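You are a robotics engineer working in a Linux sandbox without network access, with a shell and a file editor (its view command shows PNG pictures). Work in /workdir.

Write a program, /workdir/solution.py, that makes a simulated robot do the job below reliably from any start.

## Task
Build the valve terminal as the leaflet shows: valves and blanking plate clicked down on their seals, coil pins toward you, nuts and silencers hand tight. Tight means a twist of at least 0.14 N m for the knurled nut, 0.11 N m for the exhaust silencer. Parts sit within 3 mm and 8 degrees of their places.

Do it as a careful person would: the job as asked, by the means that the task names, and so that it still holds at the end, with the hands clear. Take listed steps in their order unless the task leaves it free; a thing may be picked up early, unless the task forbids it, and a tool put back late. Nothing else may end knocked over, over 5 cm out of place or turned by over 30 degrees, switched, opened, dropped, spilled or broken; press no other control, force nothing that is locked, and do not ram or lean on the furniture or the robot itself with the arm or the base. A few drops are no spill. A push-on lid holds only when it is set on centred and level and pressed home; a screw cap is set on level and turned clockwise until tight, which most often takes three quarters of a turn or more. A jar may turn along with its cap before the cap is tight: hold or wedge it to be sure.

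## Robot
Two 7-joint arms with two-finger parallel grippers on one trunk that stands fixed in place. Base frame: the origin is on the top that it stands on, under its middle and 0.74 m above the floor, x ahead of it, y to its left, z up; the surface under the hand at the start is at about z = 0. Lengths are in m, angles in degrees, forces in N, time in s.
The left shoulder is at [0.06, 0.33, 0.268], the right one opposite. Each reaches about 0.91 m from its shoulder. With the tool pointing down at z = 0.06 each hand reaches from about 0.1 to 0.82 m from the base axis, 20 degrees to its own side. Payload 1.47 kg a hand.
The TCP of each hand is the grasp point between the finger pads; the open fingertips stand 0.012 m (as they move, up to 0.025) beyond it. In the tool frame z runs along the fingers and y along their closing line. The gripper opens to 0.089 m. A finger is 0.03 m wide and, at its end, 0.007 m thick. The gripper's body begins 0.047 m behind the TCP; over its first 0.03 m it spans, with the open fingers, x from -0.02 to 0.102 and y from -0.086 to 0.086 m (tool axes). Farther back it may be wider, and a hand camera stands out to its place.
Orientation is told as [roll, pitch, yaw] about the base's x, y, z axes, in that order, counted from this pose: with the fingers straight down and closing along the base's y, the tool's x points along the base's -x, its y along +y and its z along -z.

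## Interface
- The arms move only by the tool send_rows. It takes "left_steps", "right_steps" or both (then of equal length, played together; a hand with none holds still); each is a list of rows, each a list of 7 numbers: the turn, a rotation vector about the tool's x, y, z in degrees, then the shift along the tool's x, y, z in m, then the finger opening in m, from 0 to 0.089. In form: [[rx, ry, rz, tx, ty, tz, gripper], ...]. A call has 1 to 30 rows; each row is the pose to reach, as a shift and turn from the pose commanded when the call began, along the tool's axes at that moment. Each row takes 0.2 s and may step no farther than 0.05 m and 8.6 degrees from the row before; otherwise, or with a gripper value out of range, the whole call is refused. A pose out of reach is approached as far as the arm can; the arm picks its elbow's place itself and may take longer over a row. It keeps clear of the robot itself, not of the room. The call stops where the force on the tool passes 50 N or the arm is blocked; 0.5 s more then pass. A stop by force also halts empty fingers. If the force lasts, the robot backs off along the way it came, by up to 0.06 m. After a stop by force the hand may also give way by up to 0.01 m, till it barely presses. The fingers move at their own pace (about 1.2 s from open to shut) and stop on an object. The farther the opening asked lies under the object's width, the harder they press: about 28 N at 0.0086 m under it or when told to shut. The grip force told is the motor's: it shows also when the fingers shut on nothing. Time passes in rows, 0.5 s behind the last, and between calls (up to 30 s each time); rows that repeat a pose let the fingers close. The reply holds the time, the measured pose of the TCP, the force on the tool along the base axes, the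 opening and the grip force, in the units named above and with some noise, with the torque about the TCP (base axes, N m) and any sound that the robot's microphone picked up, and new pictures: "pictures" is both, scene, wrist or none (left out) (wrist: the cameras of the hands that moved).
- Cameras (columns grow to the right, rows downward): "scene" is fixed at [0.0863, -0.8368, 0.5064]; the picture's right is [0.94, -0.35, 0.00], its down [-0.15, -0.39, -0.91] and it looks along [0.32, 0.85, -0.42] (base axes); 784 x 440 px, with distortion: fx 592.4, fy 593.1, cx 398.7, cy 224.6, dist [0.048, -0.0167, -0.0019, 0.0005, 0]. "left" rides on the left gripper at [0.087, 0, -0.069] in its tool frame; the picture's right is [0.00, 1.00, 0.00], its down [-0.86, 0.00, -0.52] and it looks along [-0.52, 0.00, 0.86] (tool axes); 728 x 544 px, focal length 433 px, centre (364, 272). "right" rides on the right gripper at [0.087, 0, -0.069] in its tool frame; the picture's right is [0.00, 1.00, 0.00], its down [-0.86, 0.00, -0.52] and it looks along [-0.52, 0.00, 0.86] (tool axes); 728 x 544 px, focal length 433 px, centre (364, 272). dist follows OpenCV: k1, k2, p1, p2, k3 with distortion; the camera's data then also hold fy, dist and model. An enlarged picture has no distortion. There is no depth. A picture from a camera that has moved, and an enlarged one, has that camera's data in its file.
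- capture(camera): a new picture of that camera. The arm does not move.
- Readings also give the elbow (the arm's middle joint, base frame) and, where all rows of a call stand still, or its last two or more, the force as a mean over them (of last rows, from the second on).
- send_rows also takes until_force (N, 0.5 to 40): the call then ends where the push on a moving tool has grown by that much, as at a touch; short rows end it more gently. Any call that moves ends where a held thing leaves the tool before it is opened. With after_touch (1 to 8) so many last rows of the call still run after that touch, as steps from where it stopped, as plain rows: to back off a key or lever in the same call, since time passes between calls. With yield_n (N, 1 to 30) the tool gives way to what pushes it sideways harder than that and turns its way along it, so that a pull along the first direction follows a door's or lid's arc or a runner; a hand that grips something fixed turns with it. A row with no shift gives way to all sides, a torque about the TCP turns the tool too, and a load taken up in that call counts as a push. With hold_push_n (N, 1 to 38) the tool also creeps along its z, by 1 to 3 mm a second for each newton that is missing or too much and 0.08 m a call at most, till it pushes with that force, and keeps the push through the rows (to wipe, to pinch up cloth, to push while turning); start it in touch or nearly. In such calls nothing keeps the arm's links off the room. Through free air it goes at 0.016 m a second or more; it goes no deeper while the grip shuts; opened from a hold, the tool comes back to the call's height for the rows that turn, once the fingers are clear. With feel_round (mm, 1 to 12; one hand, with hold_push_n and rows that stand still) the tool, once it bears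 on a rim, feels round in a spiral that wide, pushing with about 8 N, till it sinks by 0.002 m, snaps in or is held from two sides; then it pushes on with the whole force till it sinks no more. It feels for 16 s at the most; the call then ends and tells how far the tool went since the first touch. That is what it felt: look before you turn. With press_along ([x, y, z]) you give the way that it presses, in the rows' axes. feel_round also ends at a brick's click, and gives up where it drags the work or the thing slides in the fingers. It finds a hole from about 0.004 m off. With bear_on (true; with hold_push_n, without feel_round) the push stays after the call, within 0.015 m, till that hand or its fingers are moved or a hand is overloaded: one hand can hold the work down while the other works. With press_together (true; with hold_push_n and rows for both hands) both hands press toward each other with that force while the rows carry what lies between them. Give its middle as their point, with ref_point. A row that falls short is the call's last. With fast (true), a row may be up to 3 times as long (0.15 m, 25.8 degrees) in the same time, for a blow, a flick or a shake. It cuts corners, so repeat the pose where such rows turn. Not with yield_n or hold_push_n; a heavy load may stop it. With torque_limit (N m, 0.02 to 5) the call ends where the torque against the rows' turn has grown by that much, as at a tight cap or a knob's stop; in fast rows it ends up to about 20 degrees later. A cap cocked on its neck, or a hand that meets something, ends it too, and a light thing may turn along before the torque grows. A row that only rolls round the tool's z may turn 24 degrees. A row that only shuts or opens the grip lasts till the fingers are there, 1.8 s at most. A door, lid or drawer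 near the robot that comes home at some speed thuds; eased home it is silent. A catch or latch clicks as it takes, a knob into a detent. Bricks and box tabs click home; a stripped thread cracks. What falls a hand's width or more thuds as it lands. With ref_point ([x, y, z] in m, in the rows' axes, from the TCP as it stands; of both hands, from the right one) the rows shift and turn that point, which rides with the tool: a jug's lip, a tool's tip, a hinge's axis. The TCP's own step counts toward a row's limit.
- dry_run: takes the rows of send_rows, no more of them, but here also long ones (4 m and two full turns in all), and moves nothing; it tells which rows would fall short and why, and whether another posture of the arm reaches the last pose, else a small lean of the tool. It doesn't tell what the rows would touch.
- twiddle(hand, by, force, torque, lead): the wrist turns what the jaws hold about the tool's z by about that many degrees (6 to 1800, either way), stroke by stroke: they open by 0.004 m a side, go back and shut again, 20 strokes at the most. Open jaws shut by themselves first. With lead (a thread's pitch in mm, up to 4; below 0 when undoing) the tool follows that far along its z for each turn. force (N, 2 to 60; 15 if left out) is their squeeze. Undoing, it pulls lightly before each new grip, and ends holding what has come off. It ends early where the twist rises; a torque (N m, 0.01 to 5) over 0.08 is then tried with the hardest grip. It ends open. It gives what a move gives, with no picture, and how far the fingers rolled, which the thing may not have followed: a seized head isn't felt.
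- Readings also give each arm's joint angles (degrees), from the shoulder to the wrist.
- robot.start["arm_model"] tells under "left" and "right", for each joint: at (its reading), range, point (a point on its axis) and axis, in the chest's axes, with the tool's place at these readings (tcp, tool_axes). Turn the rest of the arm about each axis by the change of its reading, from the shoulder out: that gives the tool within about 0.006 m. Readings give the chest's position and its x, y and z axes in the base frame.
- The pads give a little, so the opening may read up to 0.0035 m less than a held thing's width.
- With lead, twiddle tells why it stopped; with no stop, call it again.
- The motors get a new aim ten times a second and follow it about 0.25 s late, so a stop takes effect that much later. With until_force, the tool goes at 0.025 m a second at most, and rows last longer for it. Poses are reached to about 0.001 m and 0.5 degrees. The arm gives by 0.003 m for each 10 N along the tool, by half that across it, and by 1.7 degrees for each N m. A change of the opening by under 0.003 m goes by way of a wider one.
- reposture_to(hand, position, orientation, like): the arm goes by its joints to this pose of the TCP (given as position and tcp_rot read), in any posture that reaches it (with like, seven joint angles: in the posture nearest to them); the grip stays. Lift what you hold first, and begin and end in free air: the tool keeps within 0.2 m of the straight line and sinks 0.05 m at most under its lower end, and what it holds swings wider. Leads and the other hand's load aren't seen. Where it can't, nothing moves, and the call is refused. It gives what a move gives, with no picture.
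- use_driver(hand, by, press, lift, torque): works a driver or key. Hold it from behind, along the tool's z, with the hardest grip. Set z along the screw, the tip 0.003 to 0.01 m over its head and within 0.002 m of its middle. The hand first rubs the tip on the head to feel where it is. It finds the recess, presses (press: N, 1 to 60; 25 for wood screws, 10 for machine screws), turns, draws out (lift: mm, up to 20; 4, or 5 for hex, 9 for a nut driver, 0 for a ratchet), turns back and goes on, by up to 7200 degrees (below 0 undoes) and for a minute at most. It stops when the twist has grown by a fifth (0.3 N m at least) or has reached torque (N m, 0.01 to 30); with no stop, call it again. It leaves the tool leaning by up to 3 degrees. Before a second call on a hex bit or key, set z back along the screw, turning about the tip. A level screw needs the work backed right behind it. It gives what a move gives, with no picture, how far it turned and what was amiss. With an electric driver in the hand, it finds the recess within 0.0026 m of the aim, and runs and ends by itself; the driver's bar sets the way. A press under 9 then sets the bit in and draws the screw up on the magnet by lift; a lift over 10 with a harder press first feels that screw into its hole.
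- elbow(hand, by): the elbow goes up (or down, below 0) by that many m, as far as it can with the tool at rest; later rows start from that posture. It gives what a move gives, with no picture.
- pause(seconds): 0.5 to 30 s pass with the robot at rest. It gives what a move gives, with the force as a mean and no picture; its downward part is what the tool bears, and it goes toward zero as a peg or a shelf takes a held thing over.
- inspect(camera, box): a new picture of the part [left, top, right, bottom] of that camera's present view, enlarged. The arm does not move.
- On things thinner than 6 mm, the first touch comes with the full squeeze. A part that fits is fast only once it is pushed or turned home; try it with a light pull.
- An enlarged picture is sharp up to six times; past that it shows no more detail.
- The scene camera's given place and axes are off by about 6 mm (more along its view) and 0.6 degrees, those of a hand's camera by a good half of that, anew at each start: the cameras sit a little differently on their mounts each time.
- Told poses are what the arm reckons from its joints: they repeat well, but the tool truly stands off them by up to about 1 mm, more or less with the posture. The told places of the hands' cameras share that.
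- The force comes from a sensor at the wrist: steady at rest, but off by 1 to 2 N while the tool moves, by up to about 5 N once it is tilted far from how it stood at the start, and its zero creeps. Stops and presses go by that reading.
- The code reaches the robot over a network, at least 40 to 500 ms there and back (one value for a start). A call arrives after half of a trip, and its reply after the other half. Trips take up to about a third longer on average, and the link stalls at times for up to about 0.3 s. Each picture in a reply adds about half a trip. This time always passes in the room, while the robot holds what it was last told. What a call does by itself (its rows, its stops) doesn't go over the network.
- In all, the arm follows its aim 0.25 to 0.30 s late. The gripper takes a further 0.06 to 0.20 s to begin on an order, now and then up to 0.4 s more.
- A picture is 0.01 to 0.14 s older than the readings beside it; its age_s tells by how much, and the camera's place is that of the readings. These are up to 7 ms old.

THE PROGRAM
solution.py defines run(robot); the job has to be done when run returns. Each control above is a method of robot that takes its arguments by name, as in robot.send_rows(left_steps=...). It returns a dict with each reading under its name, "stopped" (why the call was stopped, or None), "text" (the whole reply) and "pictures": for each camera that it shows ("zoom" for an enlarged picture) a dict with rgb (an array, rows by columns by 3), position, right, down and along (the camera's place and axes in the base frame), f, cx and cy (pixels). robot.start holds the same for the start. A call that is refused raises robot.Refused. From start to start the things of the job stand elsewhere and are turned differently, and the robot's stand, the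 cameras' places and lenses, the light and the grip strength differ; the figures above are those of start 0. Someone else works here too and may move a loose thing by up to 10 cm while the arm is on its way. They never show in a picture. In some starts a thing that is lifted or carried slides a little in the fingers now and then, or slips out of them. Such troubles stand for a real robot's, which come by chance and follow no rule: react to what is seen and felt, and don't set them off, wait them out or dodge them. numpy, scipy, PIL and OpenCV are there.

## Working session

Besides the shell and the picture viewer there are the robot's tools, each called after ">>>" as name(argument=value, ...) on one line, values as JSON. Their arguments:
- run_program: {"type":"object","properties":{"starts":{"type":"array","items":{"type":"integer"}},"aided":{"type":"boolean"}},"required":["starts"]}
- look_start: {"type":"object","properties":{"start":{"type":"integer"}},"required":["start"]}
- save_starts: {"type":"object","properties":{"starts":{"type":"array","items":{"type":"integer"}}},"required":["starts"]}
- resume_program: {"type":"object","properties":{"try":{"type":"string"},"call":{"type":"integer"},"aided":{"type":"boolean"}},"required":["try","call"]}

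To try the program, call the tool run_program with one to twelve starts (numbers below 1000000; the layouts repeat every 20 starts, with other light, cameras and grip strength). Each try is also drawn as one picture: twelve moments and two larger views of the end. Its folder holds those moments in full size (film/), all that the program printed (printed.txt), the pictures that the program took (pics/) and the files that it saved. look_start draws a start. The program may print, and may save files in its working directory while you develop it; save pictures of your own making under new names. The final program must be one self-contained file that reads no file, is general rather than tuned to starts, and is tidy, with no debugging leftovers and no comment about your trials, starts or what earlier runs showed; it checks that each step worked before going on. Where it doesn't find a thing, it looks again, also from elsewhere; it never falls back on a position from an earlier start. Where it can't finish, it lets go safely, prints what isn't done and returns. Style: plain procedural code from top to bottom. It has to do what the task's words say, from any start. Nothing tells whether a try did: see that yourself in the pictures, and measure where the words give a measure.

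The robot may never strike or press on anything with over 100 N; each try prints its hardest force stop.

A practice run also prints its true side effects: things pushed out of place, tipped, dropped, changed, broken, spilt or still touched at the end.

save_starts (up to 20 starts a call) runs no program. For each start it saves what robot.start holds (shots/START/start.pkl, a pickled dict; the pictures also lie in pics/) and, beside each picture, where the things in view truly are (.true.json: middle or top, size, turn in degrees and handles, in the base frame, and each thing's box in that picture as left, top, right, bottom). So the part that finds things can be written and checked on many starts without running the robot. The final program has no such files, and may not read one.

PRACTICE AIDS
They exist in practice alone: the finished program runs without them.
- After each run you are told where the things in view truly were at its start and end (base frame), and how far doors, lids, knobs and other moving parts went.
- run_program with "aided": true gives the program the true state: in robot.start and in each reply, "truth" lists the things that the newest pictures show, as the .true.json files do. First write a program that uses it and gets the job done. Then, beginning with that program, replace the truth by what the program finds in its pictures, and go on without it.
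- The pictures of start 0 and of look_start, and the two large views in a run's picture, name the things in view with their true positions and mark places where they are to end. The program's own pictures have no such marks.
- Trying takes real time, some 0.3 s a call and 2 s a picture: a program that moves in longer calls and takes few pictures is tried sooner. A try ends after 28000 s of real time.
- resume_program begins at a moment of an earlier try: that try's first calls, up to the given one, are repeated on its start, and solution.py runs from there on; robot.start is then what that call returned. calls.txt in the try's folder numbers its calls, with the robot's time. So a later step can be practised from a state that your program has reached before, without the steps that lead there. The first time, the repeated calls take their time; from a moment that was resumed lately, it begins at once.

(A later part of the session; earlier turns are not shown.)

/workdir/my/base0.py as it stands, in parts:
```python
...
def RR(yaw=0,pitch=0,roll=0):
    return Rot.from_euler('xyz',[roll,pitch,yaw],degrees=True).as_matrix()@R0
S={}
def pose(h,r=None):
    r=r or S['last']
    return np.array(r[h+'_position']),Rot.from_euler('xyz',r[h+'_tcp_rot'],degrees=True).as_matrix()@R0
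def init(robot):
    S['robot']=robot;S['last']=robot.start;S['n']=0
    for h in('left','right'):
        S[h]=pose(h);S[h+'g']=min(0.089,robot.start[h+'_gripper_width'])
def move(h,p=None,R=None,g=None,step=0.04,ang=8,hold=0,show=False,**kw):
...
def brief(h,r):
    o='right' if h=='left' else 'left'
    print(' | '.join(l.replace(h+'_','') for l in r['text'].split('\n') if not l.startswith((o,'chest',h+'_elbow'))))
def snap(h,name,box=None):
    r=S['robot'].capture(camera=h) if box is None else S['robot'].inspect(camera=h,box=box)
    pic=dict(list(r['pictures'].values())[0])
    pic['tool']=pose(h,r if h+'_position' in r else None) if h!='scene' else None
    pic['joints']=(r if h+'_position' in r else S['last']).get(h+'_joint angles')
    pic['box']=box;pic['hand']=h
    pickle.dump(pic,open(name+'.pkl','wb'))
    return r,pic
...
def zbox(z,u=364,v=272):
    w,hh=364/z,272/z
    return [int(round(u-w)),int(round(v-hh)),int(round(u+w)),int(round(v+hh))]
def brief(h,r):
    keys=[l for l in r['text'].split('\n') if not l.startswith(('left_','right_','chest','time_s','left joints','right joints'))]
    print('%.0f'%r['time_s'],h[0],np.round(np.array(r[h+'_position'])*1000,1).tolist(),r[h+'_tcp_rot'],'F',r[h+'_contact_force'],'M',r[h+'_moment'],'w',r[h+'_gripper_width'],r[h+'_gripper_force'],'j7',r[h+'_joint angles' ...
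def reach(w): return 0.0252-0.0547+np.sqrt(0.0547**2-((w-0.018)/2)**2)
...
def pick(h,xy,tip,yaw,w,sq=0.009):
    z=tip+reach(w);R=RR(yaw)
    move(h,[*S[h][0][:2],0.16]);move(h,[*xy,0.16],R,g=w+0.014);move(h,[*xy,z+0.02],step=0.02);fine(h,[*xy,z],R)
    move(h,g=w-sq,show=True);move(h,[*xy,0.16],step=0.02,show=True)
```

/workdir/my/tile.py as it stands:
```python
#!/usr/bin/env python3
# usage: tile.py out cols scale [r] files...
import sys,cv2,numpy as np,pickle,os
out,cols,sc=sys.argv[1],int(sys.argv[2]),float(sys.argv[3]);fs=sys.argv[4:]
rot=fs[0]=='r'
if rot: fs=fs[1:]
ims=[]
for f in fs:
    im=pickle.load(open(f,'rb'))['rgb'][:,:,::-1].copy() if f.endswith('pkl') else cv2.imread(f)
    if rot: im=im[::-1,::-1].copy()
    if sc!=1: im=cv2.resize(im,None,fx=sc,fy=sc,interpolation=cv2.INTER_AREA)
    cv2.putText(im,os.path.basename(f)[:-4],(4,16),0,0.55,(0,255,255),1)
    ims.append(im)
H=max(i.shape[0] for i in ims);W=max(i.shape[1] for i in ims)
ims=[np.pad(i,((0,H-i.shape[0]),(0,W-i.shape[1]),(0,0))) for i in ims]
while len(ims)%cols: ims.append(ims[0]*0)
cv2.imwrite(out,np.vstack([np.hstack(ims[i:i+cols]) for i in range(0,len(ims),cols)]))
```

>>> run_program(starts=[0], aided=true)

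```text
start 0: the program ran to its end; ended at 278 s after 138 calls; force stops 0; side effects: none; picture: runs/005_start0/film.png
truly, at the start (base frame, m): seal plate middle [0.22, 0.094, 0.012], turned -90.0 degrees; solenoid coil middle [0.407, -0.164, 0.014], turned -32.0 degrees; seal plate middle [0.22, 0.032, 0.012], turned -90.0 degrees; solenoid coil middle [0.284, -0.281, 0.014], turned 153.0 degrees; seal plate middle [0.22, -0.03, 0.012], turned -90.0 degrees; seal plate middle [0.22, -0.092, 0.012], turned -90.0 degrees; solenoid coil middle [0.099, -0.237, 0.014], turned 2.0 degrees; seal plate middle [0.22, -0.154, 0.012], turned -90.0 degrees; solenoid coil middle [0.356, -0.233, 0.014], turned 1.0 degrees; switching valve middle [0.407, 0.185, 0.033], turned 59.0 degrees; knurled nut middle [0.137, -0.051, 0.006], turned -52.0 degrees; switching valve middle [0.21, 0.366, 0.033], turned -127.0 degrees; knurled nut middle [0.13, -0.163, 0.006], turned -179.0 degrees; blanking plate middle [0.323, 0.176, 0.009], turned 35.0 degrees; switching valve middle [0.489, 0.241, 0.033], turned -108.0 degrees; knurled nut middle [0.456, 0.106, 0.006], turned 89.0 degrees
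truly, at the end (base frame, m): seal plate middle [0.34, 0.042, 0.032], turned -89.0 degrees; solenoid coil middle [0.407, -0.164, 0.014], turned -32.0 degrees; seal plate middle [0.34, 0.006, 0.032], turned -90.0 degrees; solenoid coil middle [0.284, -0.281, 0.014], turned 153.0 degrees; seal plate middle [0.22, -0.03, 0.012], turned -90.0 degrees; seal plate middle [0.22, -0.092, 0.012], turned -90.0 degrees; solenoid coil middle [0.099, -0.237, 0.014], turned 2.0 degrees; seal plate middle [0.22, -0.154, 0.012], turned -90.0 degrees; solenoid coil middle [0.346, 0.043, 0.078], turned -91.0 degrees; switching valve middle [0.34, 0.043, 0.068], turned -90.0 degrees; knurled nut middle [0.137, -0.051, 0.006], turned -52.0 degrees; switching valve middle [0.21, 0.366, 0.033], turned -127.0 degrees; knurled nut middle [0.13, -0.163, 0.006], turned -179.0 degrees; blanking plate middle [0.34, 0.006, 0.044], turned 90.0 degrees; switching valve middle [0.489, 0.241, 0.033], turned -108.0 degrees; knurled nut middle [0.456, 0.106, 0.006], turned 89.0 degrees
e': [0.346, 0.043, 0.078], 'size': [0.028, 0.036, 0.027], 'yaw': -91.0, 'tilt': 0, 'foot_top_z': [0.064, 0.092]}, {'name': 'switching valve', 'centre': [0.34, 0.043, 0.068], 'size': [0.03, 0.05, 0.066], 'yaw': -90.0, 'tilt': 0, 'foot_top_z': [0.034, 0.101]}, {'name': 'knurled nut', 'centre': [0.137, -0.051, 0.006], 'size': [0.019, 0.018, 0.011], 'yaw': -52.0, 'tilt': 0, 'foot_top_z': [0.0, 0.011]}, {'name': 'switching valve', 'centre': [0.21, 0.366, 0.033], 'size': [0.03, 0.05, 0.066], 'yaw': -127.0, 'tilt': 0, 'foot_top_z': [0.0, 0.066]}, {'name': 'knurled nut', 'centre': [0.13, -0.163, 0.006], 'size': [0.019, 0.018, 0.011], 'yaw': -179.0, 'tilt': 0, 'foot_top_z': [0.0, 0.011]}, {'name': 'blanking plate', 'centre': [0.34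, 0.006, 0.044], 'size': [0.03, 0.05, 0.018], 'yaw': 90.0, 'tilt': 0, 'foot_top_z': [0.035, 0.053]}, {'name': 'switching valve', 'centre': [0.489, 0.241, 0.033], 'size': [0.03, 0.05, 0.066], 'yaw': -108.0, 'tilt': 0, 'foot_top_z': [0.0, 0.066]}, {'name': 'knurled nut', 'centre': [0.456, 0.106, 0.006], 'size': [0.019, 0.018, 0.011], 'yaw': 89.0, 'tilt': 0, 'foot_top_z': [0.0, 0.011]}]
sil
258 r [284.1, -36.3, 79.1] [0.3, 0.2, 10.4] F [-0.4, 0.5, -0.2] M [-0.07, -0.05, 0.0] w 0.0328 0.1 j7 174.0 ["right hand out of reach, approached as far as the arm can: row 1 (row 1: the arm would meet the robot's body; short by 0.012 m and 5.0 degrees)"]
259 r [284.1, -36.3, 79.1] [0.3, 0.2, 10.4] F [-0.3, 0.4, -0.2] M [-0.07, -0.04, 0.0] w 0.0328 0.1 j7 174.0 ["right hand out of reach, approached as far as the arm can: row 1 (row 1: the arm would meet the robot's body; short by 0.012 m and 5.0 degrees)"]
261 r [284.1, -36.3, 79.1] [0.3, 0.2, 10.4] F [-0.4, 0.4, -0.2] M [-0.06, -0.06, 0.0] w 0.0099 0.1 j7 174.0 []
263 r [284.1, -36.9, 180.1] [0.4, 0.1, 10.4] F [-0.3, 0.5, -0.3] M [-0.06, -0.04, 0.0] w 0.0099 0.0 j7 175.2 []
266 r [366.2, -128.3, 113.3] [0.3, 0.1, 10.4] F [-0.5, 0.4, -0.2] M [-0.06, -0.07, 0.0] w 0.0099 0.0 j7 157.1 []
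268 r [340.4, -152.2, 92.2] [0.1, 0.0, -0.2] F [-0.3, 0.3, -0.2] M [-0.04, -0.04, 0.0] w 0.0099 0.0 j7 164.5 []
269 r [339.5, -152.1, 92.1] [0.1, 0.1, -0.1] F [-0.5, 0.5, -0.3] M [-0.08, -0.07, 0.01] w 0.0099 0.0 j7 164.6 []
272 r [339.8, -151.6, 79.6] [0.1, 0.1, -0.1] F [-0.2, 0.5, -0.1] M [-0.07, -0.03, 0.01] w 0.0099 0.0 j7 164.0 []
275 r [339.8, -151.7, 79.5] [0.1, 0.1, 0.4] F [-0.4, 0.4, -0.3] M [-0.06, -0.06, 0.0] w 0.0 22.7 j7 163.5 ['fingers rolled: 0.0', 'strokes: 0', 'stopped: the jaws are shut, and hold nothing']
```

```bash
cd /workdir; d=$(ls -d runs/* | tail -1); grep -v ^STOP $d/printed.txt | cut -c1-700 | sed 's/the force on the tool changed by as much as was asked; the commanded pose now lies on the row.s line, as far along as the tool got/FORCE/; s/, / /g';  my/tile.py my/t.png 4 0.65 r $d/{seal1,sealdone1,valve0,valve1,valvedone1,coil0,coildone,nut0,nut4,sil0,sil2,end}.pkl
```

```text
seal
11 r [219.4 94.2 30.5] [0.0 0.2 -90.3] F [-0.2 0.3 0.2] M [-0.04 -0.02 0.0] w 0.0621 0.2 j7 -29.0 []
12 r [220.6 94.4 30.6] [0.5 0.0 -89.7] F [-0.4 0.1 0.2] M [-0.02 -0.05 0.0] w 0.0621 0.2 j7 -28.8 []
14 r [220.5 94.3 30.6] [0.5 0.0 -89.8] F [-0.3 0.1 0.2] M [-0.03 -0.04 0.0] w 0.0481 13.7 j7 -28.8 []
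16 r [219.8 93.5 160.0] [0.5 0.0 -89.8] F [-0.3 0.3 -0.1] M [-0.04 -0.04 -0.01] w 0.0481 13.5 j7 -20.9 []
20 r [340.3 42.2 66.1] [0.5 0.0 -89.8] F [-0.3 0.1 0.0] M [-0.01 -0.05 0.0] w 0.0481 14.0 j7 -45.8 []
21 r [339.5 42.9 64.2] [-0.2 -0.3 -89.8] F [-0.2 0.1 -0.1] M [-0.02 -0.03 0.0] w 0.0481 14.0 j7 -46.3 []
22 r [340.4 41.5 64.3] [0.0 0.2 -90.3] F [-0.1 0.2 0.1] M [-0.03 -0.01 0.0] w 0.0481 13.7 j7 -46.2 []
23 r [339.4 41.9 64.1] [0.0 0.2 -89.8] F [-0.2 0.1 -0.1] M [-0.01 -0.03 0.0] w 0.0481 13.8 j7 -46.6 []
24 r [340.9 42.5 64.3] [-0.2 -0.3 -90.3] F [-0.2 0.0 0.1] M [0.0 -0.02 0.0] w 0.0481 13.8 j7 -46.0 []
27 r [340.3 42.2 53.2] [-0.1 -0.3 -90.2] F [-0.6 0.4 0.6] M [-0.01 -0.07 0.01] w 0.0481 14.1 j7 -46.9 ["stopped in row 7 (right hand): FORCE"]
29 r [340.3 42.1 53.1] [-0.2 -0.3 -90.2] F [-0.3 0.0 0.0] M [0.0 -0.04 0.0] w 0.0557 0.1 j7 -46.9 []
seal
36 r [219.8 31.9 29.7] [0.0 0.1 -89.9] F [-0.4 0.2 0.0] M [-0.02 -0.05 0.0] w 0.0615 0.1 j7 -30.5 []
37 r [219.7 32.2 29.8] [0.0 0.1 -89.9] F [-0.3 0.1 0.1] M [-0.02 -0.05 0.0] w 0.0615 0.1 j7 -30.5 []
39 r [219.7 32.2 29.9] [0.0 0.1 -89.9] F [-0.4 0.2 0.3] M [-0.02 -0.05 0.0] w 0.0481 13.4 j7 -30.4 []
41 r [219.6 32.5 159.9] [-0.1 -0.2 -89.9] F [-0.4 0.2 -0.1] M [-0.04 -0.05 0.01] w 0.0481 13.0 j7 -20.2 []
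44 r [340.5 6.2 66.4] [0.1 -0.3 -90.1] F [-0.4 0.0 -0.2] M [0.0 -0.05 0.0] w 0.0481 14.0 j7 -47.2 []
45 r [339.0 6.2 64.2] [-0.2 0.5 -90.1] F [-0.2 0.3 0.0] M [-0.04 -0.03 0.0] w 0.0481 13.3 j7 -48.1 []
47 r [339.9 6.1 64.4] [0.2 -0.2 -90.1] F [-0.3 0.3 0.2] M [-0.04 -0.04 0.0] w 0.0481 13.6 j7 -47.3 []
48 r [339.8 6.1 64.5] [0.2 -0.2 -90.1] F [-0.2 0.2 0.2] M [-0.02 -0.04 0.0] w 0.0481 13.6 j7 -47.3 []
49 r [340.0 6.1 63.1] [-0.3 0.0 -89.6] F [-0.2 0.3 0.1] M [-0.04 -0.03 0.0] w 0.0481 13.6 j7 -48.7 []
52 r [340.5 6.0 53.3] [-0.3 0.0 -89.6] F [-0.3 0.1 0.3] M [-0.05 -0.05 0.0] w 0.0481 13.9 j7 -49.8 ["stopped in row 7 (right hand): FORCE"]
53 r [340.5 6.1 53.3] [-0.3 0.0 -89.6] F [-0.1 0.3 0.1] M [-0.05 -0.02 0.0] w 0.0557 0.1 j7 -49.8 []
valve
64 l [322.9 176.0 26.8] [0.0 0.1 34.9] F [0.2 0.0 0.0] M [0.0 0.03 0.0] w 0.0641 0.0 j7 -112.6 []
66 l [322.8 176.0 26.9] [0.0 0.1 34.9] F [0.3 0.1 -0.1] M [-0.02 0.05 -0.01] w 0.0641 0.0 j7 -112.5 []
67 l [323.5 174.7 27.0] [0.0 0.1 34.9] F [0.4 0.1 0.3] M [-0.04 0.06 -0.01] w 0.0499 23.8 j7 -112.5 []
70 l [322.0 175.6 160.0] [0.0 0.1 34.9] F [0.1 0.1 -0.2] M [-0.02 0.02 0.0] w 0.0499 23.9 j7 -108.2 []
74 l [340.2 5.6 74.3] [0.1 0.2 89.8] F [0.0 0.5 0.4] M [-0.07 -0.01 -0.01] w 0.0499 23.9 j7 -40.7 []
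76 l [340.1 5.8 71.2] [-0.1 -0.3 90.3] F [0.2 0.2 0.0] M [-0.04 0.03 0.0] w 0.0499 24.7 j7 -39.4 []
77 l [340.2 6.1 72.1] [0.1 0.2 89.8] F [0.2 0.3 -0.3] M [-0.03 0.02 0.0] w 0.0499 23.8 j7 -40.6 []
78 l [339.2 5.2 71.7] [-0.1 -0.3 90.3] F [0.3 0.3 0.0] M [-0.04 0.05 -0.01] w 0.0499 23.7 j7 -39.2 []
81 l [339.8 5.2 61.3] [-0.1 -0.3 90.3] F [0.2 0.8 0.7] M [-0.07 0.05 -0.01] w 0.0499 24.1 j7 -39.1 ["stopped in row 8 (left hand): FORCE"]
83 l [340.1 5.3 61.3] [-0.1 -0.1 90.2] F [0.1 -0.1 0.6] M [-0.02 0.02 -0.01] w 0.0499 23.5 j7 -39.5 ["stopped in row 6 (left hand): FORCE"]
85 l [340.5 4.1 56.9] [-0.2 0.2 90.1] F [-5.4 5.6 24.9] M [0.09 0.24 -0.01] w 0.0499 23.8 j7 -39.4 []
88 l [340.4 4.1 57.0] [-0.2 0.2 90.1] F [0.3 0.3 0.7] M [-0.04 0.03 -0.01] w 0.0577 0.1 j7 -39.5 []
valve
96 l [406.6 185.5 33.8] [0.2 0.3 58.9] F [-0.1 0.2 0.4] M [-0.02 -0.02 0.0] w 0.0635 0.1 j7 -100.9 []
97 l [407.1 185.2 35.6] [-0.2 -0.3 58.9] F [0.3 0.3 0.1] M [-0.03 0.05 0.0] w 0.0635 0.0 j7 -99.6 []
98 l [407.2 185.2 35.7] [-0.2 -0.3 58.9] F [0.2 0.3 0.5] M [-0.01 0.04 0.0] w 0.0499 23.9 j7 -99.6 []
100 l [406.8 185.5 160.9] [-0.2 -0.3 58.9] F [0.0 0.1 -0.8] M [-0.01 0.01 0.0] w 0.0499 24.3 j7 -95.9 []
109 l [339.9 42.1 82.3] [0.0 0.1 -90.1] F [0.4 0.8 -0.8] M [0.0 -0.01 -0.01] w 0.0499 24.5 j7 136.7 []
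110 l [339.9 41.4 81.1] [-0.1 0.1 -89.7] F [-2.3 0.6 2.3] M [0.02 0.08 -0.02] w 0.0499 24.8 j7 137.3 []
112 l [339.7 41.4 80.7] [0.3 -0.1 -90.2] F [-2.6 0.5 3.7] M [-0.02 0.12 0.04] w 0.0499 24.4 j7 137.0 []
113 l [340.1 41.8 79.8] [-0.2 -0.1 -89.9] F [-2.6 0.9 4.8] M [-0.06 0.22 -0.02] w 0.0499 24.7 j7 136.7 []
114 l [339.9 42.4 77.2] [0.1 -0.2 -89.9] F [0.4 -2.1 -5.5] M [-0.14 -0.05 -0.01] w 0.0499 24.2 j7 137.0 ['heard: snap' "stopped in row 3 (left hand): FORCE"]
116 l [340.0 42.1 75.4] [-0.1 -0.2 -89.9] F [-2.2 -1.3 -0.3] M [-0.12 0.01 0.07] w 0.0499 24.7 j7 136.9 ["stopped in row 6 (left hand): FORCE"]
119 l [340.2 42.0 73.6] [-0.3 -0.2 -89.9] F [-1.4 -1.5 -2.6] M [-0.13 0.02 0.02] w 0.0499 24.5 j7 137.0 ["stopped in row 8 (left hand): FORCE"]
121 l [341.0 42.7 74.4] [-0.3 -0.2 -90.0] F [0.2 0.3 0.5] M [-0.05 0.02 0.0] w 0.0583 0.1 j7 136.7 []
coil
135 r [356.3 -232.5 42.9] [-0.1 0.0 -179.0] F [0.0 0.1 0.3] M [-0.02 0.0 0.0] w 0.0496 0.1 j7 22.9 []
136 r [356.0 -233.6 42.7] [-0.1 0.1 -179.0] F [0.0 0.2 0.0] M [-0.04 -0.01 0.0] w 0.0496 0.0 j7 22.8 []
138 r [356.3 -233.3 42.9] [0.4 0.0 -179.0] F [0.2 0.0 0.3] M [0.01 -0.02 0.0] w 0.036 24.1 j7 23.5 []
140 r [356.1 -233.2 160.4] [0.4 -0.1 -179.0] F [0.1 0.2 -0.5] M [-0.03 0.01 -0.01] w 0.036 24.0 j7 28.9 []
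144 r [345.8 42.0 148.5] [0.1 0.0 90.1] F [-0.1 0.3 -0.4] M [-0.05 -0.02 0.0] w 0.036 24.4 j7 142.8 []
145 r [346.1 42.1 146.6] [0.1 0.1 90.1] F [-0.2 0.3 -0.3] M [-0.05 -0.03 -0.01] w 0.036 25.0 j7 142.8 []
147 r [346.1 42.1 146.7] [0.1 0.1 90.1] F [-0.1 0.3 -0.4] M [-0.04 -0.02 0.0] w 0.036 24.6 j7 142.8 []
151 r [346.6 42.0 108.4] [0.1 0.1 90.2] F [-0.3 0.3 -0.6] M [-0.05 -0.04 0.0] w 0.036 24.1 j7 143.3 ["stopped in row 15 (right hand): FORCE"]
152 r [346.6 42.0 108.7] [0.1 0.1 89.6] F [-0.2 0.3 0.0] M [-0.04 -0.04 0.0] w 0.0505 0.1 j7 143.8 []
nut
165 r [170.2 -177.2 27.7] [0.3 0.0 -90.1] F [-0.1 0.3 -0.1] M [-0.05 -0.01 0.0] w 0.0325 0.0 j7 10.8 []
166 r [170.5 -177.0 27.8] [-0.2 0.2 -90.1] F [-0.2 0.3 -0.1] M [-0.05 -0.03 0.0] w 0.0325 0.0 j7 10.2 []
168 r [170.5 -177.1 27.7] [-0.2 0.2 -90.1] F [-0.2 0.3 -0.2] M [-0.05 -0.03 0.0] w 0.0188 25.7 j7 10.2 []
170 r [171.0 -176.7 160.5] [-0.1 0.2 -90.1] F [0.2 0.5 -0.2] M [-0.07 0.01 0.0] w 0.0188 25.2 j7 10.0 []
174 r [350.2 42.1 131.7] [0.1 0.3 -0.2] F [0.0 0.4 -0.1] M [-0.05 -0.01 0.0] w 0.0188 26.1 j7 -80.7 []
176 r [349.0 41.6 130.7] [-0.1 -0.1 -0.2] F [-0.2 0.5 -0.2] M [-0.08 -0.02 0.0] w 0.0188 25.9 j7 -80.4 []
177 r [349.3 42.4 130.3] [-0.1 -0.1 0.3] F [-0.2 0.3 -0.1] M [-0.05 -0.03 -0.01] w 0.0188 25.7 j7 -80.9 []
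179 r [349.2 42.2 126.6] [-0.1 0.0 0.3] F [-0.1 0.1 0.3] M [-0.07 -0.01 0.01] w 0.0188 25.9 j7 -80.9 ["stopped in row 5 (right hand): FORCE"]
188 r [349.7 41.6 126.0] [0.0 -0.1 -179.7] F [-0.3 0.5 -0.4] M [-0.07 -0.05 0.0] w 0.0287 0.1 j7 75.4 ['fingers rolled: 180.0' 'strokes: 2']
250 r [349.2 42.1 123.0] [0.5 0.3 89.9] F [-0.3 0.5 -0.3] M [-0.08 -0.05 0.0] w 0.0287 0.0 j7 158.3 ['fingers rolled: 990.0' 'strokes: 7']
['stopped' 'text' 'time_s' 'left_position' 'left_tcp_rot' 'left_contact_force' 'left_mean force' 'left_moment' 'left_gripper_width' 'left_gripper_force' 'left_joint angles' 'left_elbow' 'right_position' 'right_tcp_rot' 'right_contact_force' 'right_mean force' 'right_moment' 'right_gripper_width' 'right_gripper_force' 'right_joint angles' 'right_elbow' 'chest position' 'chest axes' 'fingers rolled' 'strokes' 'truth' 'pictures']
[{'name': 'seal plate' 'centre': [0.34 0.042 0.032] 'size': [0.03 0.048 0.004] 'yaw': -89.0 'tilt': 0 'foot_top_z': [0.03 0.035]} {'name': 'solenoid coil' 'centre': [0.407 -0.164 0.014] 'size': [0.028 0.036 0.027] 'yaw': -32.0 'tilt': 0 'foot_top_z': [0.0 0.027]} {'name': 'seal plate' 'centre': [0.34 0.006 0.032] 'size': [0.03 0.048 0.004] 'yaw': -90.0 'tilt': 0 'foot_top_z': [0.03 0.035]} {'name': 'solenoid coil' 'centre': [0.284 -0.281 0.014] 'size': [0.028 0.036 0.027] 'yaw': 153.0 'tilt': 0 'foot_top_z': [0.0 0.027]} {'name': 'seal plate' 'centre': [0.22 -0.03 0.012] 'size': [0.03 0.048 0.004] 'yaw': -90.0 'tilt': 0 'foot_top_z': [0.01
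sil
258 r [284.1 -36.3 79.1] [0.3 0.2 10.4] F [-0.4 0.5 -0.2] M [-0.07 -0.05 0.0] w 0.0328 0.1 j7 174.0 ["right hand out of reach approached as far as the arm can: row 1 (row 1: the arm would meet the robot's body; short by 0.012 m and 5.0 degrees)"]
259 r [284.1 -36.3 79.1] [0.3 0.2 10.4] F [-0.3 0.4 -0.2] M [-0.07 -0.04 0.0] w 0.0328 0.1 j7 174.0 ["right hand out of reach approached as far as the arm can: row 1 (row 1: the arm would meet the robot's body; short by 0.012 m and 5.0 degrees)"]
261 r [284.1 -36.3 79.1] [0.3 0.2 10.4] F [-0.4 0.4 -0.2] M [-0.06 -0.06 0.0] w 0.0099 0.1 j7 174.0 []
263 r [284.1 -36.9 180.1] [0.4 0.1 10.4] F [-0.3 0.5 -0.3] M [-0.06 -0.04 0.0] w 0.0099 0.0 j7 175.2 []
266 r [366.2 -128.3 113.3] [0.3 0.1 10.4] F [-0.5 0.4 -0.2] M [-0.06 -0.07 0.0] w 0.0099 0.0 j7 157.1 []
268 r [340.4 -152.2 92.2] [0.1 0.0 -0.2] F [-0.3 0.3 -0.2] M [-0.04 -0.04 0.0] w 0.0099 0.0 j7 164.5 []
269 r [339.5 -152.1 92.1] [0.1 0.1 -0.1] F [-0.5 0.5 -0.3] M [-0.08 -0.07 0.01] w 0.0099 0.0 j7 164.6 []
272 r [339.8 -151.6 79.6] [0.1 0.1 -0.1] F [-0.2 0.5 -0.1] M [-0.07 -0.03 0.01] w 0.0099 0.0 j7 164.0 []
275 r [339.8 -151.7 79.5] [0.1 0.1 0.4] F [-0.4 0.4 -0.3] M [-0.06 -0.06 0.0] w 0.0 22.7 j7 163.5 ['fingers rolled: 0.0' 'strokes: 0' 'stopped: the jaws are shut and hold nothing']
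```

View /workdir/my/t.png

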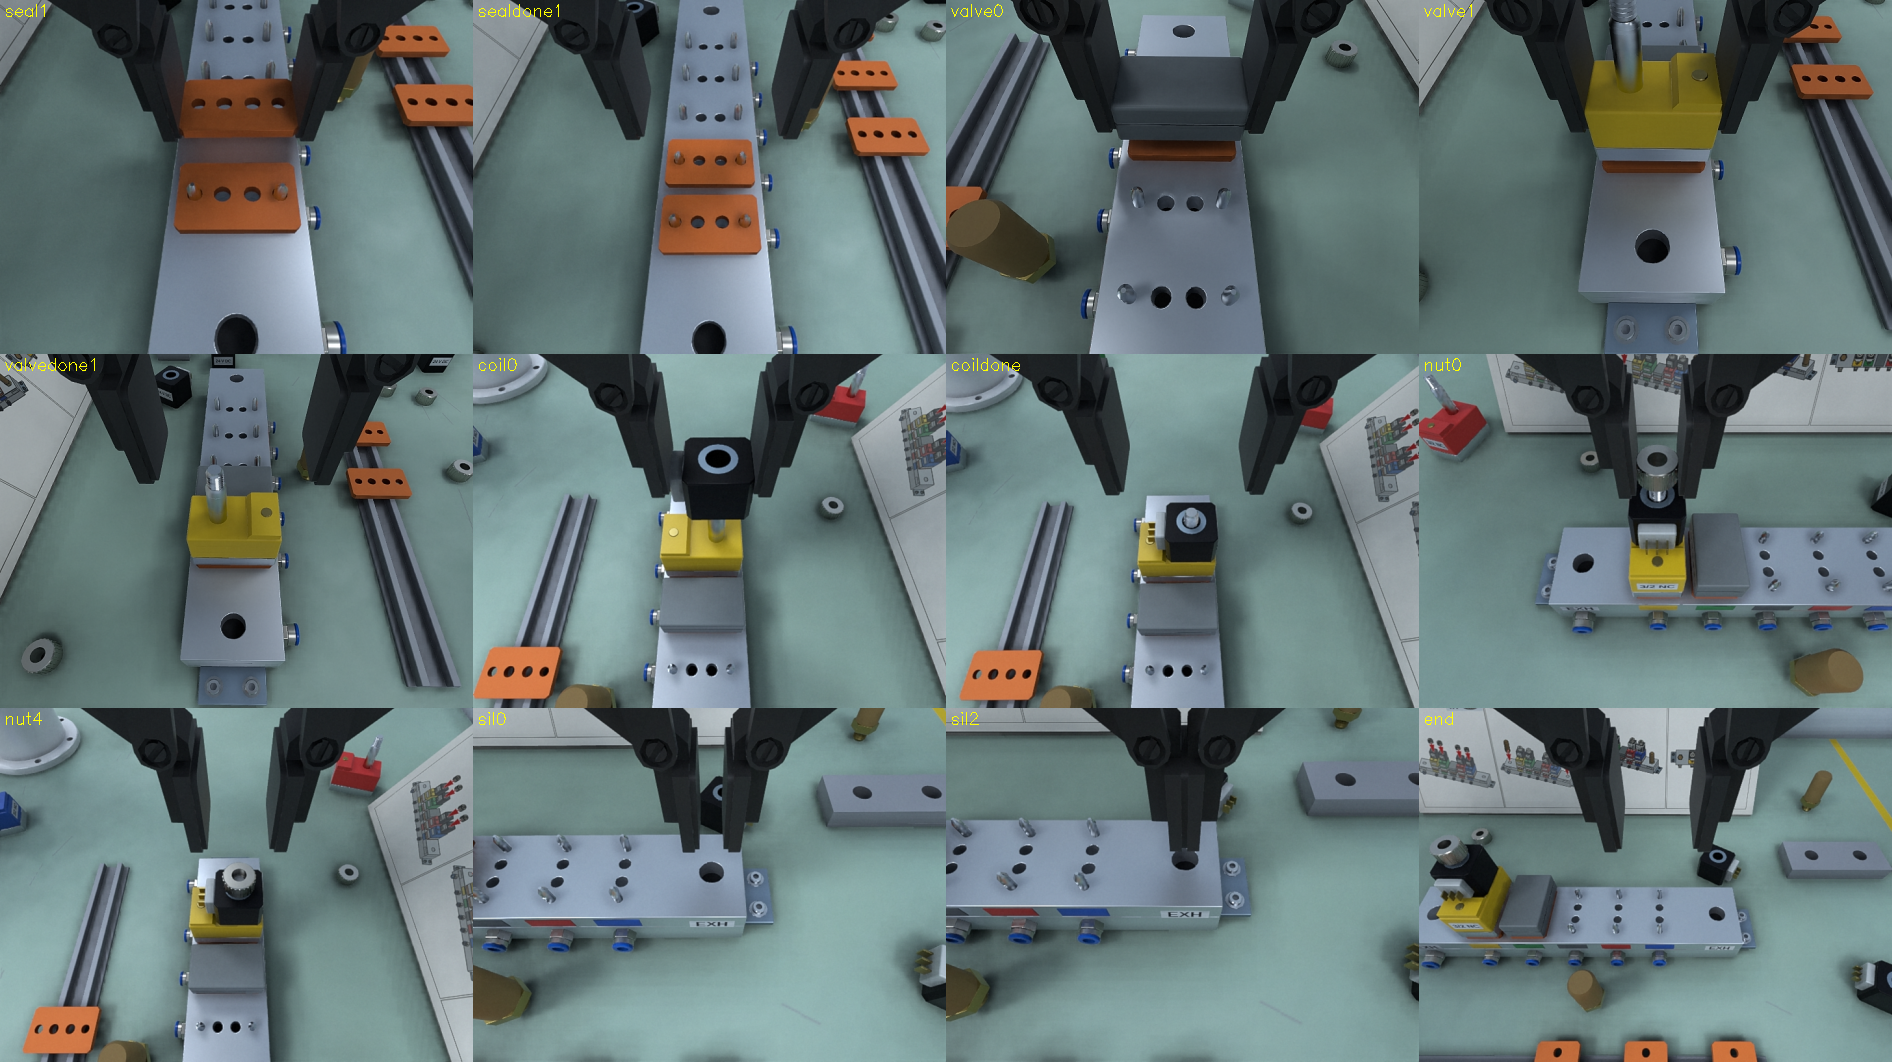

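```bash
cd /workdir; grep -n -B3 twiddle runs/005_start0/calls.txt | head -8; cat > my/e5.py <<'E'
def sync(h,r):
    S['last']=r;S[h]=pose(h);S[h+'g']=r[h+'_gripper_width']
def run(robot):
    r=robot.pause(seconds=0.5);robot.start.update(r);init(robot)
    h='right'
    for i in range(5):
        r=robot.twiddle(hand=h,by=360 if i<2 else 1800,lead=1.5,torque=0.18);brief(h,r);sync(h,r);snap(h,'nut%d'%i,zbox(2,364,380))
        if r['stopped'] or 'tight' in r['text']:break
    move(h,g=0.0,show=True)
    p,R=S[h]
    for k in range(1,4):
        r=move(h,p,R@Rot.from_euler('z',2*k,degrees=True).as_matrix(),ang=1,hold=2,show=True)
    r=move(h,p,R@Rot.from_euler('z',30,degrees=True).as_matrix(),ang=3,show=True)
    move(h,g=0.028,show=True)
    move(h,[0.349,0.042,0.17]);snap(h,'nutend',zbox(2))
    j=S['last']['right_joint angles'][6];y=S['last']['right_tcp_rot'][2]
    move(h,R=RR(y+(j+80)/2));move(h,R=RR(y+j+80),show=True)
    print('sil');pick(h,[0.276,-0.047],0.03,0,0.019)
    z=0.03+0.03+reach(0.019);R=RR(0);x=0.34;y=-0.152
    move(h,[x,y,0.16],R);move(h,[x,y,z+0.005],step=0.02,show=True);snap(h,'sil0')
    move(h,[x,y,z-0.01],step=0.0015,until_force=3,show=True);snap(h,'sil1')
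    for i in range(5):
        r=robot.twiddle(hand=h,by=360 if i<2 else 1800,lead=1.5,torque=0.15);brief(h,r);sync(h,r);snap(h,'sil%d'%(i+2))
        if r['stopped'] or 'tight' in r['text']:break
    move(h,[x,y,0.17]);snap(h,'silend',zbox(2))
    move(h,[x,0,0.2]);p=np.array([x,0,0.2])
    for d in [(0,0,-5),(0,0,-5),(0.3,0,-3),(0.3,0,-3),(-0.3,0,-3),(-0.3,0,-3),(0,0.3,-3),(0,0.3,-3),(0,-0.3,-3),(0,-.3,-3),(0,0,0),(.3,0,0),(.3,0,0),(.3,0,0),(-.3,0,0),(-.3,0,0),(-.3,0,0),(0,.3,0),(0,.3,0),(0,-.3,0),(0,-.3,0),(0,0,0),(0,0,0)]:
        p=p+np.array(d)/1000;r=move(h,p);print(d,np.round((r['right_position']-p)*1000,1),r['right_tcp_rot'],r['right_joint angles'])
E
cat my/base0.py my/e5.py > solution.py
```

```text
111-111 177.2 s capture
112-112 179.0 s send_rows
113-113 179.3 s capture
114:114 187.9 s twiddle
115-115 188.2 s capture
116:116 249.7 s twiddle
--
131-131 268.9 s capture
```

>>> resume_program(try="runs/005_start0", call=112, aided=true)

```text
start 0: the program ran to its end; ended at 403 s after 59 calls; force stops 0; side effects: none; picture: runs/006_start0/film.png
truly, at the start (base frame, m): seal plate middle [0.22, 0.094, 0.012], turned -90.0 degrees; solenoid coil middle [0.407, -0.164, 0.014], turned -32.0 degrees; seal plate middle [0.22, 0.032, 0.012], turned -90.0 degrees; solenoid coil middle [0.284, -0.281, 0.014], turned 153.0 degrees; seal plate middle [0.22, -0.03, 0.012], turned -90.0 degrees; seal plate middle [0.22, -0.092, 0.012], turned -90.0 degrees; solenoid coil middle [0.099, -0.237, 0.014], turned 2.0 degrees; seal plate middle [0.22, -0.154, 0.012], turned -90.0 degrees; solenoid coil middle [0.356, -0.233, 0.014], turned 1.0 degrees; switching valve middle [0.407, 0.185, 0.033], turned 59.0 degrees; knurled nut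 middle [0.137, -0.051, 0.006], turned -52.0 degrees; switching valve middle [0.21, 0.366, 0.033], turned -127.0 degrees; knurled nut middle [0.13, -0.163, 0.006], turned -179.0 degrees; blanking plate middle [0.323, 0.176, 0.009], turned 35.0 degrees; switching valve middle [0.489, 0.241, 0.033], turned -108.0 degrees; knurled nut middle [0.456, 0.106, 0.006], turned 89.0 degrees
truly, at the end (base frame, m): seal plate middle [0.34, 0.042, 0.032], turned -91.0 degrees; solenoid coil middle [0.407, -0.164, 0.014], turned -32.0 degrees; seal plate middle [0.34, 0.006, 0.032], turned -90.0 degrees; solenoid coil middle [0.284, -0.281, 0.014], turned 153.0 degrees; seal plate middle [0.22, -0.03, 0.012], turned -90.0 degrees; seal plate middle [0.22, -0.092, 0.012], turned -90.0 degrees; solenoid coil middle [0.099, -0.237, 0.014], turned 2.0 degrees; seal plate middle [0.22, -0.154, 0.012], turned -90.0 degrees; solenoid coil middle [0.346, 0.042, 0.078], turned -92.0 degrees; switching valve middle [0.34, 0.042, 0.068], turned -92.0 degrees; knurled nut middle [0.137, -0.051, 0.006], turned -52.0 degrees; knurled nut middle [0.13, -0.163, 0.006], turned -179.0 degrees; blanking plate middle [0.34, 0.006, 0.044], turned 90.0 degrees; switching valve middle [0.489, 0.241, 0.033], turned -108.0 degrees; knurled nut middle [0.456, 0.106, 0.006], turned 89.0 degrees; knurled nut middle [0.349, 0.042, 0.097], turned -104.0 degrees
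[]
372 r [340.4, -152.1, 74.4] [0.1, 0.1, 0.0] F [-0.5, 0.6, -0.5] M [-0.09, -0.07, 0.0] w 0.0087 0.1 j7 -94.6 []
375 r [340.5, -152.1, 74.4] [0.1, 0.1, 0.0] F [-0.4, 0.6, -0.6] M [-0.08, -0.07, 0.0] w 0.0 22.5 j7 -94.6 ['fingers rolled: 0.0', 'strokes: 0', 'stopped: the jaws are shut, and hold nothing']
(0, 0, -5) [-0.8  0.1  0.5] [0.2, -0.1, 0.0] [147.6, -63.1, -73.5, 123.0, -58.9, 87.9, -86.0]
(0, 0, -5) [-1.   0.4  0.3] [0.1, -0.1, 0.0] [147.6, -63.2, -74.2, 123.4, -59.4, 87.3, -85.9]
(0.3, 0, -3) [-1.1  0.2  0.8] [0.2, -0.1, 0.0] [147.6, -63.3, -74.4, 123.6, -59.6, 87.0, -85.8]
(0.3, 0, -3) [-0.5 -0.2  0.7] [0.2, -0.1, 0.0] [147.5, -63.4, -74.9, 123.8, -59.9, 86.7, -85.9]
(-0.3, 0, -3) [-1.3  0.6  1. ] [0.2, -0.1, 0.0] [147.6, -63.4, -75.2, 124.2, -60.2, 86.3, -85.7]
(-0.3, 0, -3) [-1.   0.1  0.6] [0.2, -0.1, 0.0] [147.6, -63.5, -75.5, 124.4, -60.5, 86.0, -85.6]
(0, 0.3, -3) [-0.9  0.   0.4] [0.1, -0.1, 0.0] [147.6, -63.6, -76.0, 124.7, -60.8, 85.6, -85.5]
(0, 0.3, -3) [-0.6  0.1  0.1] [0.1, -0.1, 0.0] [147.6, -63.7, -76.4, 124.9, -61.1, 85.2, -85.5]
(0, -0.3, -3) [-0.7  0.5  0.8] [0.2, -0.1, 0.0] [147.6, -63.7, -76.7, 125.1, -61.3, 84.9, -85.4]
(0, -0.3, -3) [-1.   0.6  0.6] [0.2, -0.1, 0.0] [147.6, -63.8, -77.1, 125.4, -61.6, 84.6, -85.3]
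(0, 0, 0) [-0.9  0.5  0.7] [0.2, -0.1, 0.0] [147.6, -63.8, -77.1, 125.4, -61.6, 84.6, -85.3]
(0.3, 0, 0) [-1.2  0.5  0.7] [0.2, -0.1, 0.0] [147.6, -63.8, -77.1, 125.4, -61.6, 84.6, -85.3]
(0.3, 0, 0) [-0.3  0.2  0.6] [0.2, -0.1, 0.0] [147.5, -63.8, -77.1, 125.3, -61.6, 84.6, -85.4]
(0.3, 0, 0) [-0.8  0.2  0.6] [0.2, -0.1, 0.0] [147.6, -63.8, -77.1, 125.3, -61.6, 84.6, -85.4]
(-0.3, 0, 0) [-0.5  0.2  0.6] [0.2, -0.1, 0.0] [147.6, -63.8, -77.1, 125.3, -61.6, 84.6, -85.4]
(-0.3, 0, 0) [-0.2  0.2  0.6] [0.2, -0.1, 0.0] [147.6, -63.8, -77.1, 125.3, -61.6, 84.6, -85.4]
(-0.3, 0, 0) [-0.8  0.5  0.4] [0.2, -0.1, 0.0] [147.6, -63.8, -77.1, 125.4, -61.6, 84.5, -85.3]
(0, 0.3, 0) [-0.7  0.2  0.4] [0.2, -0.1, 0.0] [147.6, -63.8, -77.1, 125.4, -61.6, 84.5, -85.3]
(0, 0.3, 0) [-0.7 -0.1  0.4] [0.2, -0.1, 0.0] [147.6, -63.8, -77.1, 125.4, -61.6, 84.5, -85.3]
(0, -0.3, 0) [-0.7  0.2  0.4] [0.2, -0.1, 0.0] [147.6, -63.8, -77.1, 125.4, -61.6, 84.5, -85.3]
(0, -0.3, 0) [-0.7  0.5  0.4] [0.2, -0.1, 0.0] [147.6, -63.8, -77.1, 125.4, -61.6, 84.5, -85.3]
(0, 0, 0) [-0.7  0.5  0.4] [0.2, -0.1, 0.0] [147.6, -63.8, -77.1, 125.4, -61.6, 84.5, -85.3]
(0, 0, 0) [-0.7  0.5  0.4] [0.2, -0.1, 0.0] [147.6, -63.8, -77.1, 125.4, -61.6, 84.5, -85.3]
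```

```bash
cd /workdir; d=$(ls -d runs/* | tail -1); grep -v ^STOP $d/printed.txt | cut -c1-400 | sed 's/the force on the tool changed by as much as was asked; the commanded pose now lies on the row.s line, as far along as the tool got/FORCE/; s/, / /g' | grep -v '^(';  my/tile.py my/t.png 4 0.55 r $d/{nut*,sil*}.pkl
```

```text
200 r [348.6 42.1 124.7] [0.0 0.0 -179.9] F [-0.2 0.4 -0.2] M [-0.05 -0.03 -0.01] w 0.0287 0.0 j7 81.4 ['fingers rolled: 360.0' 'strokes: 3']
229 r [349.7 42.2 123.6] [0.5 0.2 -179.9] F [-0.5 0.4 -0.3] M [-0.06 -0.07 0.0] w 0.0287 0.2 j7 77.8 ['fingers rolled: 360.0' 'strokes: 4']
291 r [349.1 42.3 120.5] [0.5 0.9 89.5] F [-0.3 0.4 -0.5] M [-0.05 -0.05 0.0] w 0.0287 0.0 j7 159.7 ['fingers rolled: 990.0' 'strokes: 7']
336 r [349.2 42.7 118.2] [0.6 -1.0 -150.8] F [-0.4 0.5 -0.6] M [-0.08 -0.06 0.0] w 0.0287 0.1 j7 54.2 ['fingers rolled: 454.0' 'strokes: 5' 'stopped: the twist at the wrist rose to the torque asked for']
338 r [349.2 42.7 118.2] [0.6 -1.0 -150.8] F [-0.3 0.4 -0.5] M [-0.07 -0.05 0.0] w 0.0188 27.5 j7 54.2 []
340 r [349.3 42.6 118.2] [0.6 -1.0 -152.5] F [0.1 0.3 -0.4] M [-0.06 -0.08 0.11] w 0.0188 27.9 j7 55.6 []
342 r [349.4 42.6 118.2] [0.6 -0.9 -154.5] F [0.0 0.4 -0.4] M [-0.08 -0.07 0.1] w 0.0188 27.8 j7 57.3 []
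344 r [349.4 42.5 118.2] [0.6 -0.9 -156.3] F [-0.2 0.4 -0.5] M [-0.09 -0.06 0.12] w 0.0188 27.8 j7 58.9 []
346 r [349.3 42.5 118.1] [0.9 -0.6 179.9] F [0.1 0.3 -0.1] M [-0.09 -0.09 0.23] w 0.0183 27.9 j7 79.5 []
348 r [349.3 42.5 118.1] [0.8 -0.6 179.2] F [-0.4 0.6 -0.4] M [-0.09 -0.06 0.0] w 0.0284 0.1 j7 80.0 []
355 r [349.4 41.8 170.3] [0.3 0.3 -24.2] F [-0.4 0.5 -0.5] M [-0.09 -0.06 -0.01] w 0.0284 0.0 j7 -62.1 []
sil
360 r [276.7 -47.8 55.1] [0.2 0.0 0.1] F [-0.5 0.7 -0.6] M [-0.1 -0.07 -0.01] w 0.0336 0.0 j7 -76.0 []
362 r [276.1 -46.1 55.1] [-0.3 0.2 0.1] F [-0.3 0.5 -0.5] M [-0.08 -0.05 0.0] w 0.0336 0.0 j7 -75.9 []
363 r [276.1 -46.2 54.9] [-0.3 0.2 0.1] F [-0.2 0.6 -0.6] M [-0.09 -0.04 0.0] w 0.0197 25.9 j7 -75.9 []
365 r [275.6 -46.1 159.7] [-0.3 0.2 0.0] F [-0.4 0.7 -0.6] M [-0.1 -0.07 0.0] w 0.0087 0.2 j7 -79.2 ['stopped in row 6 (right hand): the held thing left the tool; the commanded pose is now the measured one']
368 r [340.5 -152.0 89.4] [0.0 0.2 0.0] F [-0.3 0.4 -0.5] M [-0.06 -0.05 0.0] w 0.0087 0.1 j7 -94.8 []
372 r [340.4 -152.1 74.4] [0.1 0.1 0.0] F [-0.5 0.6 -0.5] M [-0.09 -0.07 0.0] w 0.0087 0.1 j7 -94.6 []
375 r [340.5 -152.1 74.4] [0.1 0.1 0.0] F [-0.4 0.6 -0.6] M [-0.08 -0.07 0.0] w 0.0 22.5 j7 -94.6 ['fingers rolled: 0.0' 'strokes: 0' 'stopped: the jaws are shut and hold nothing']
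```

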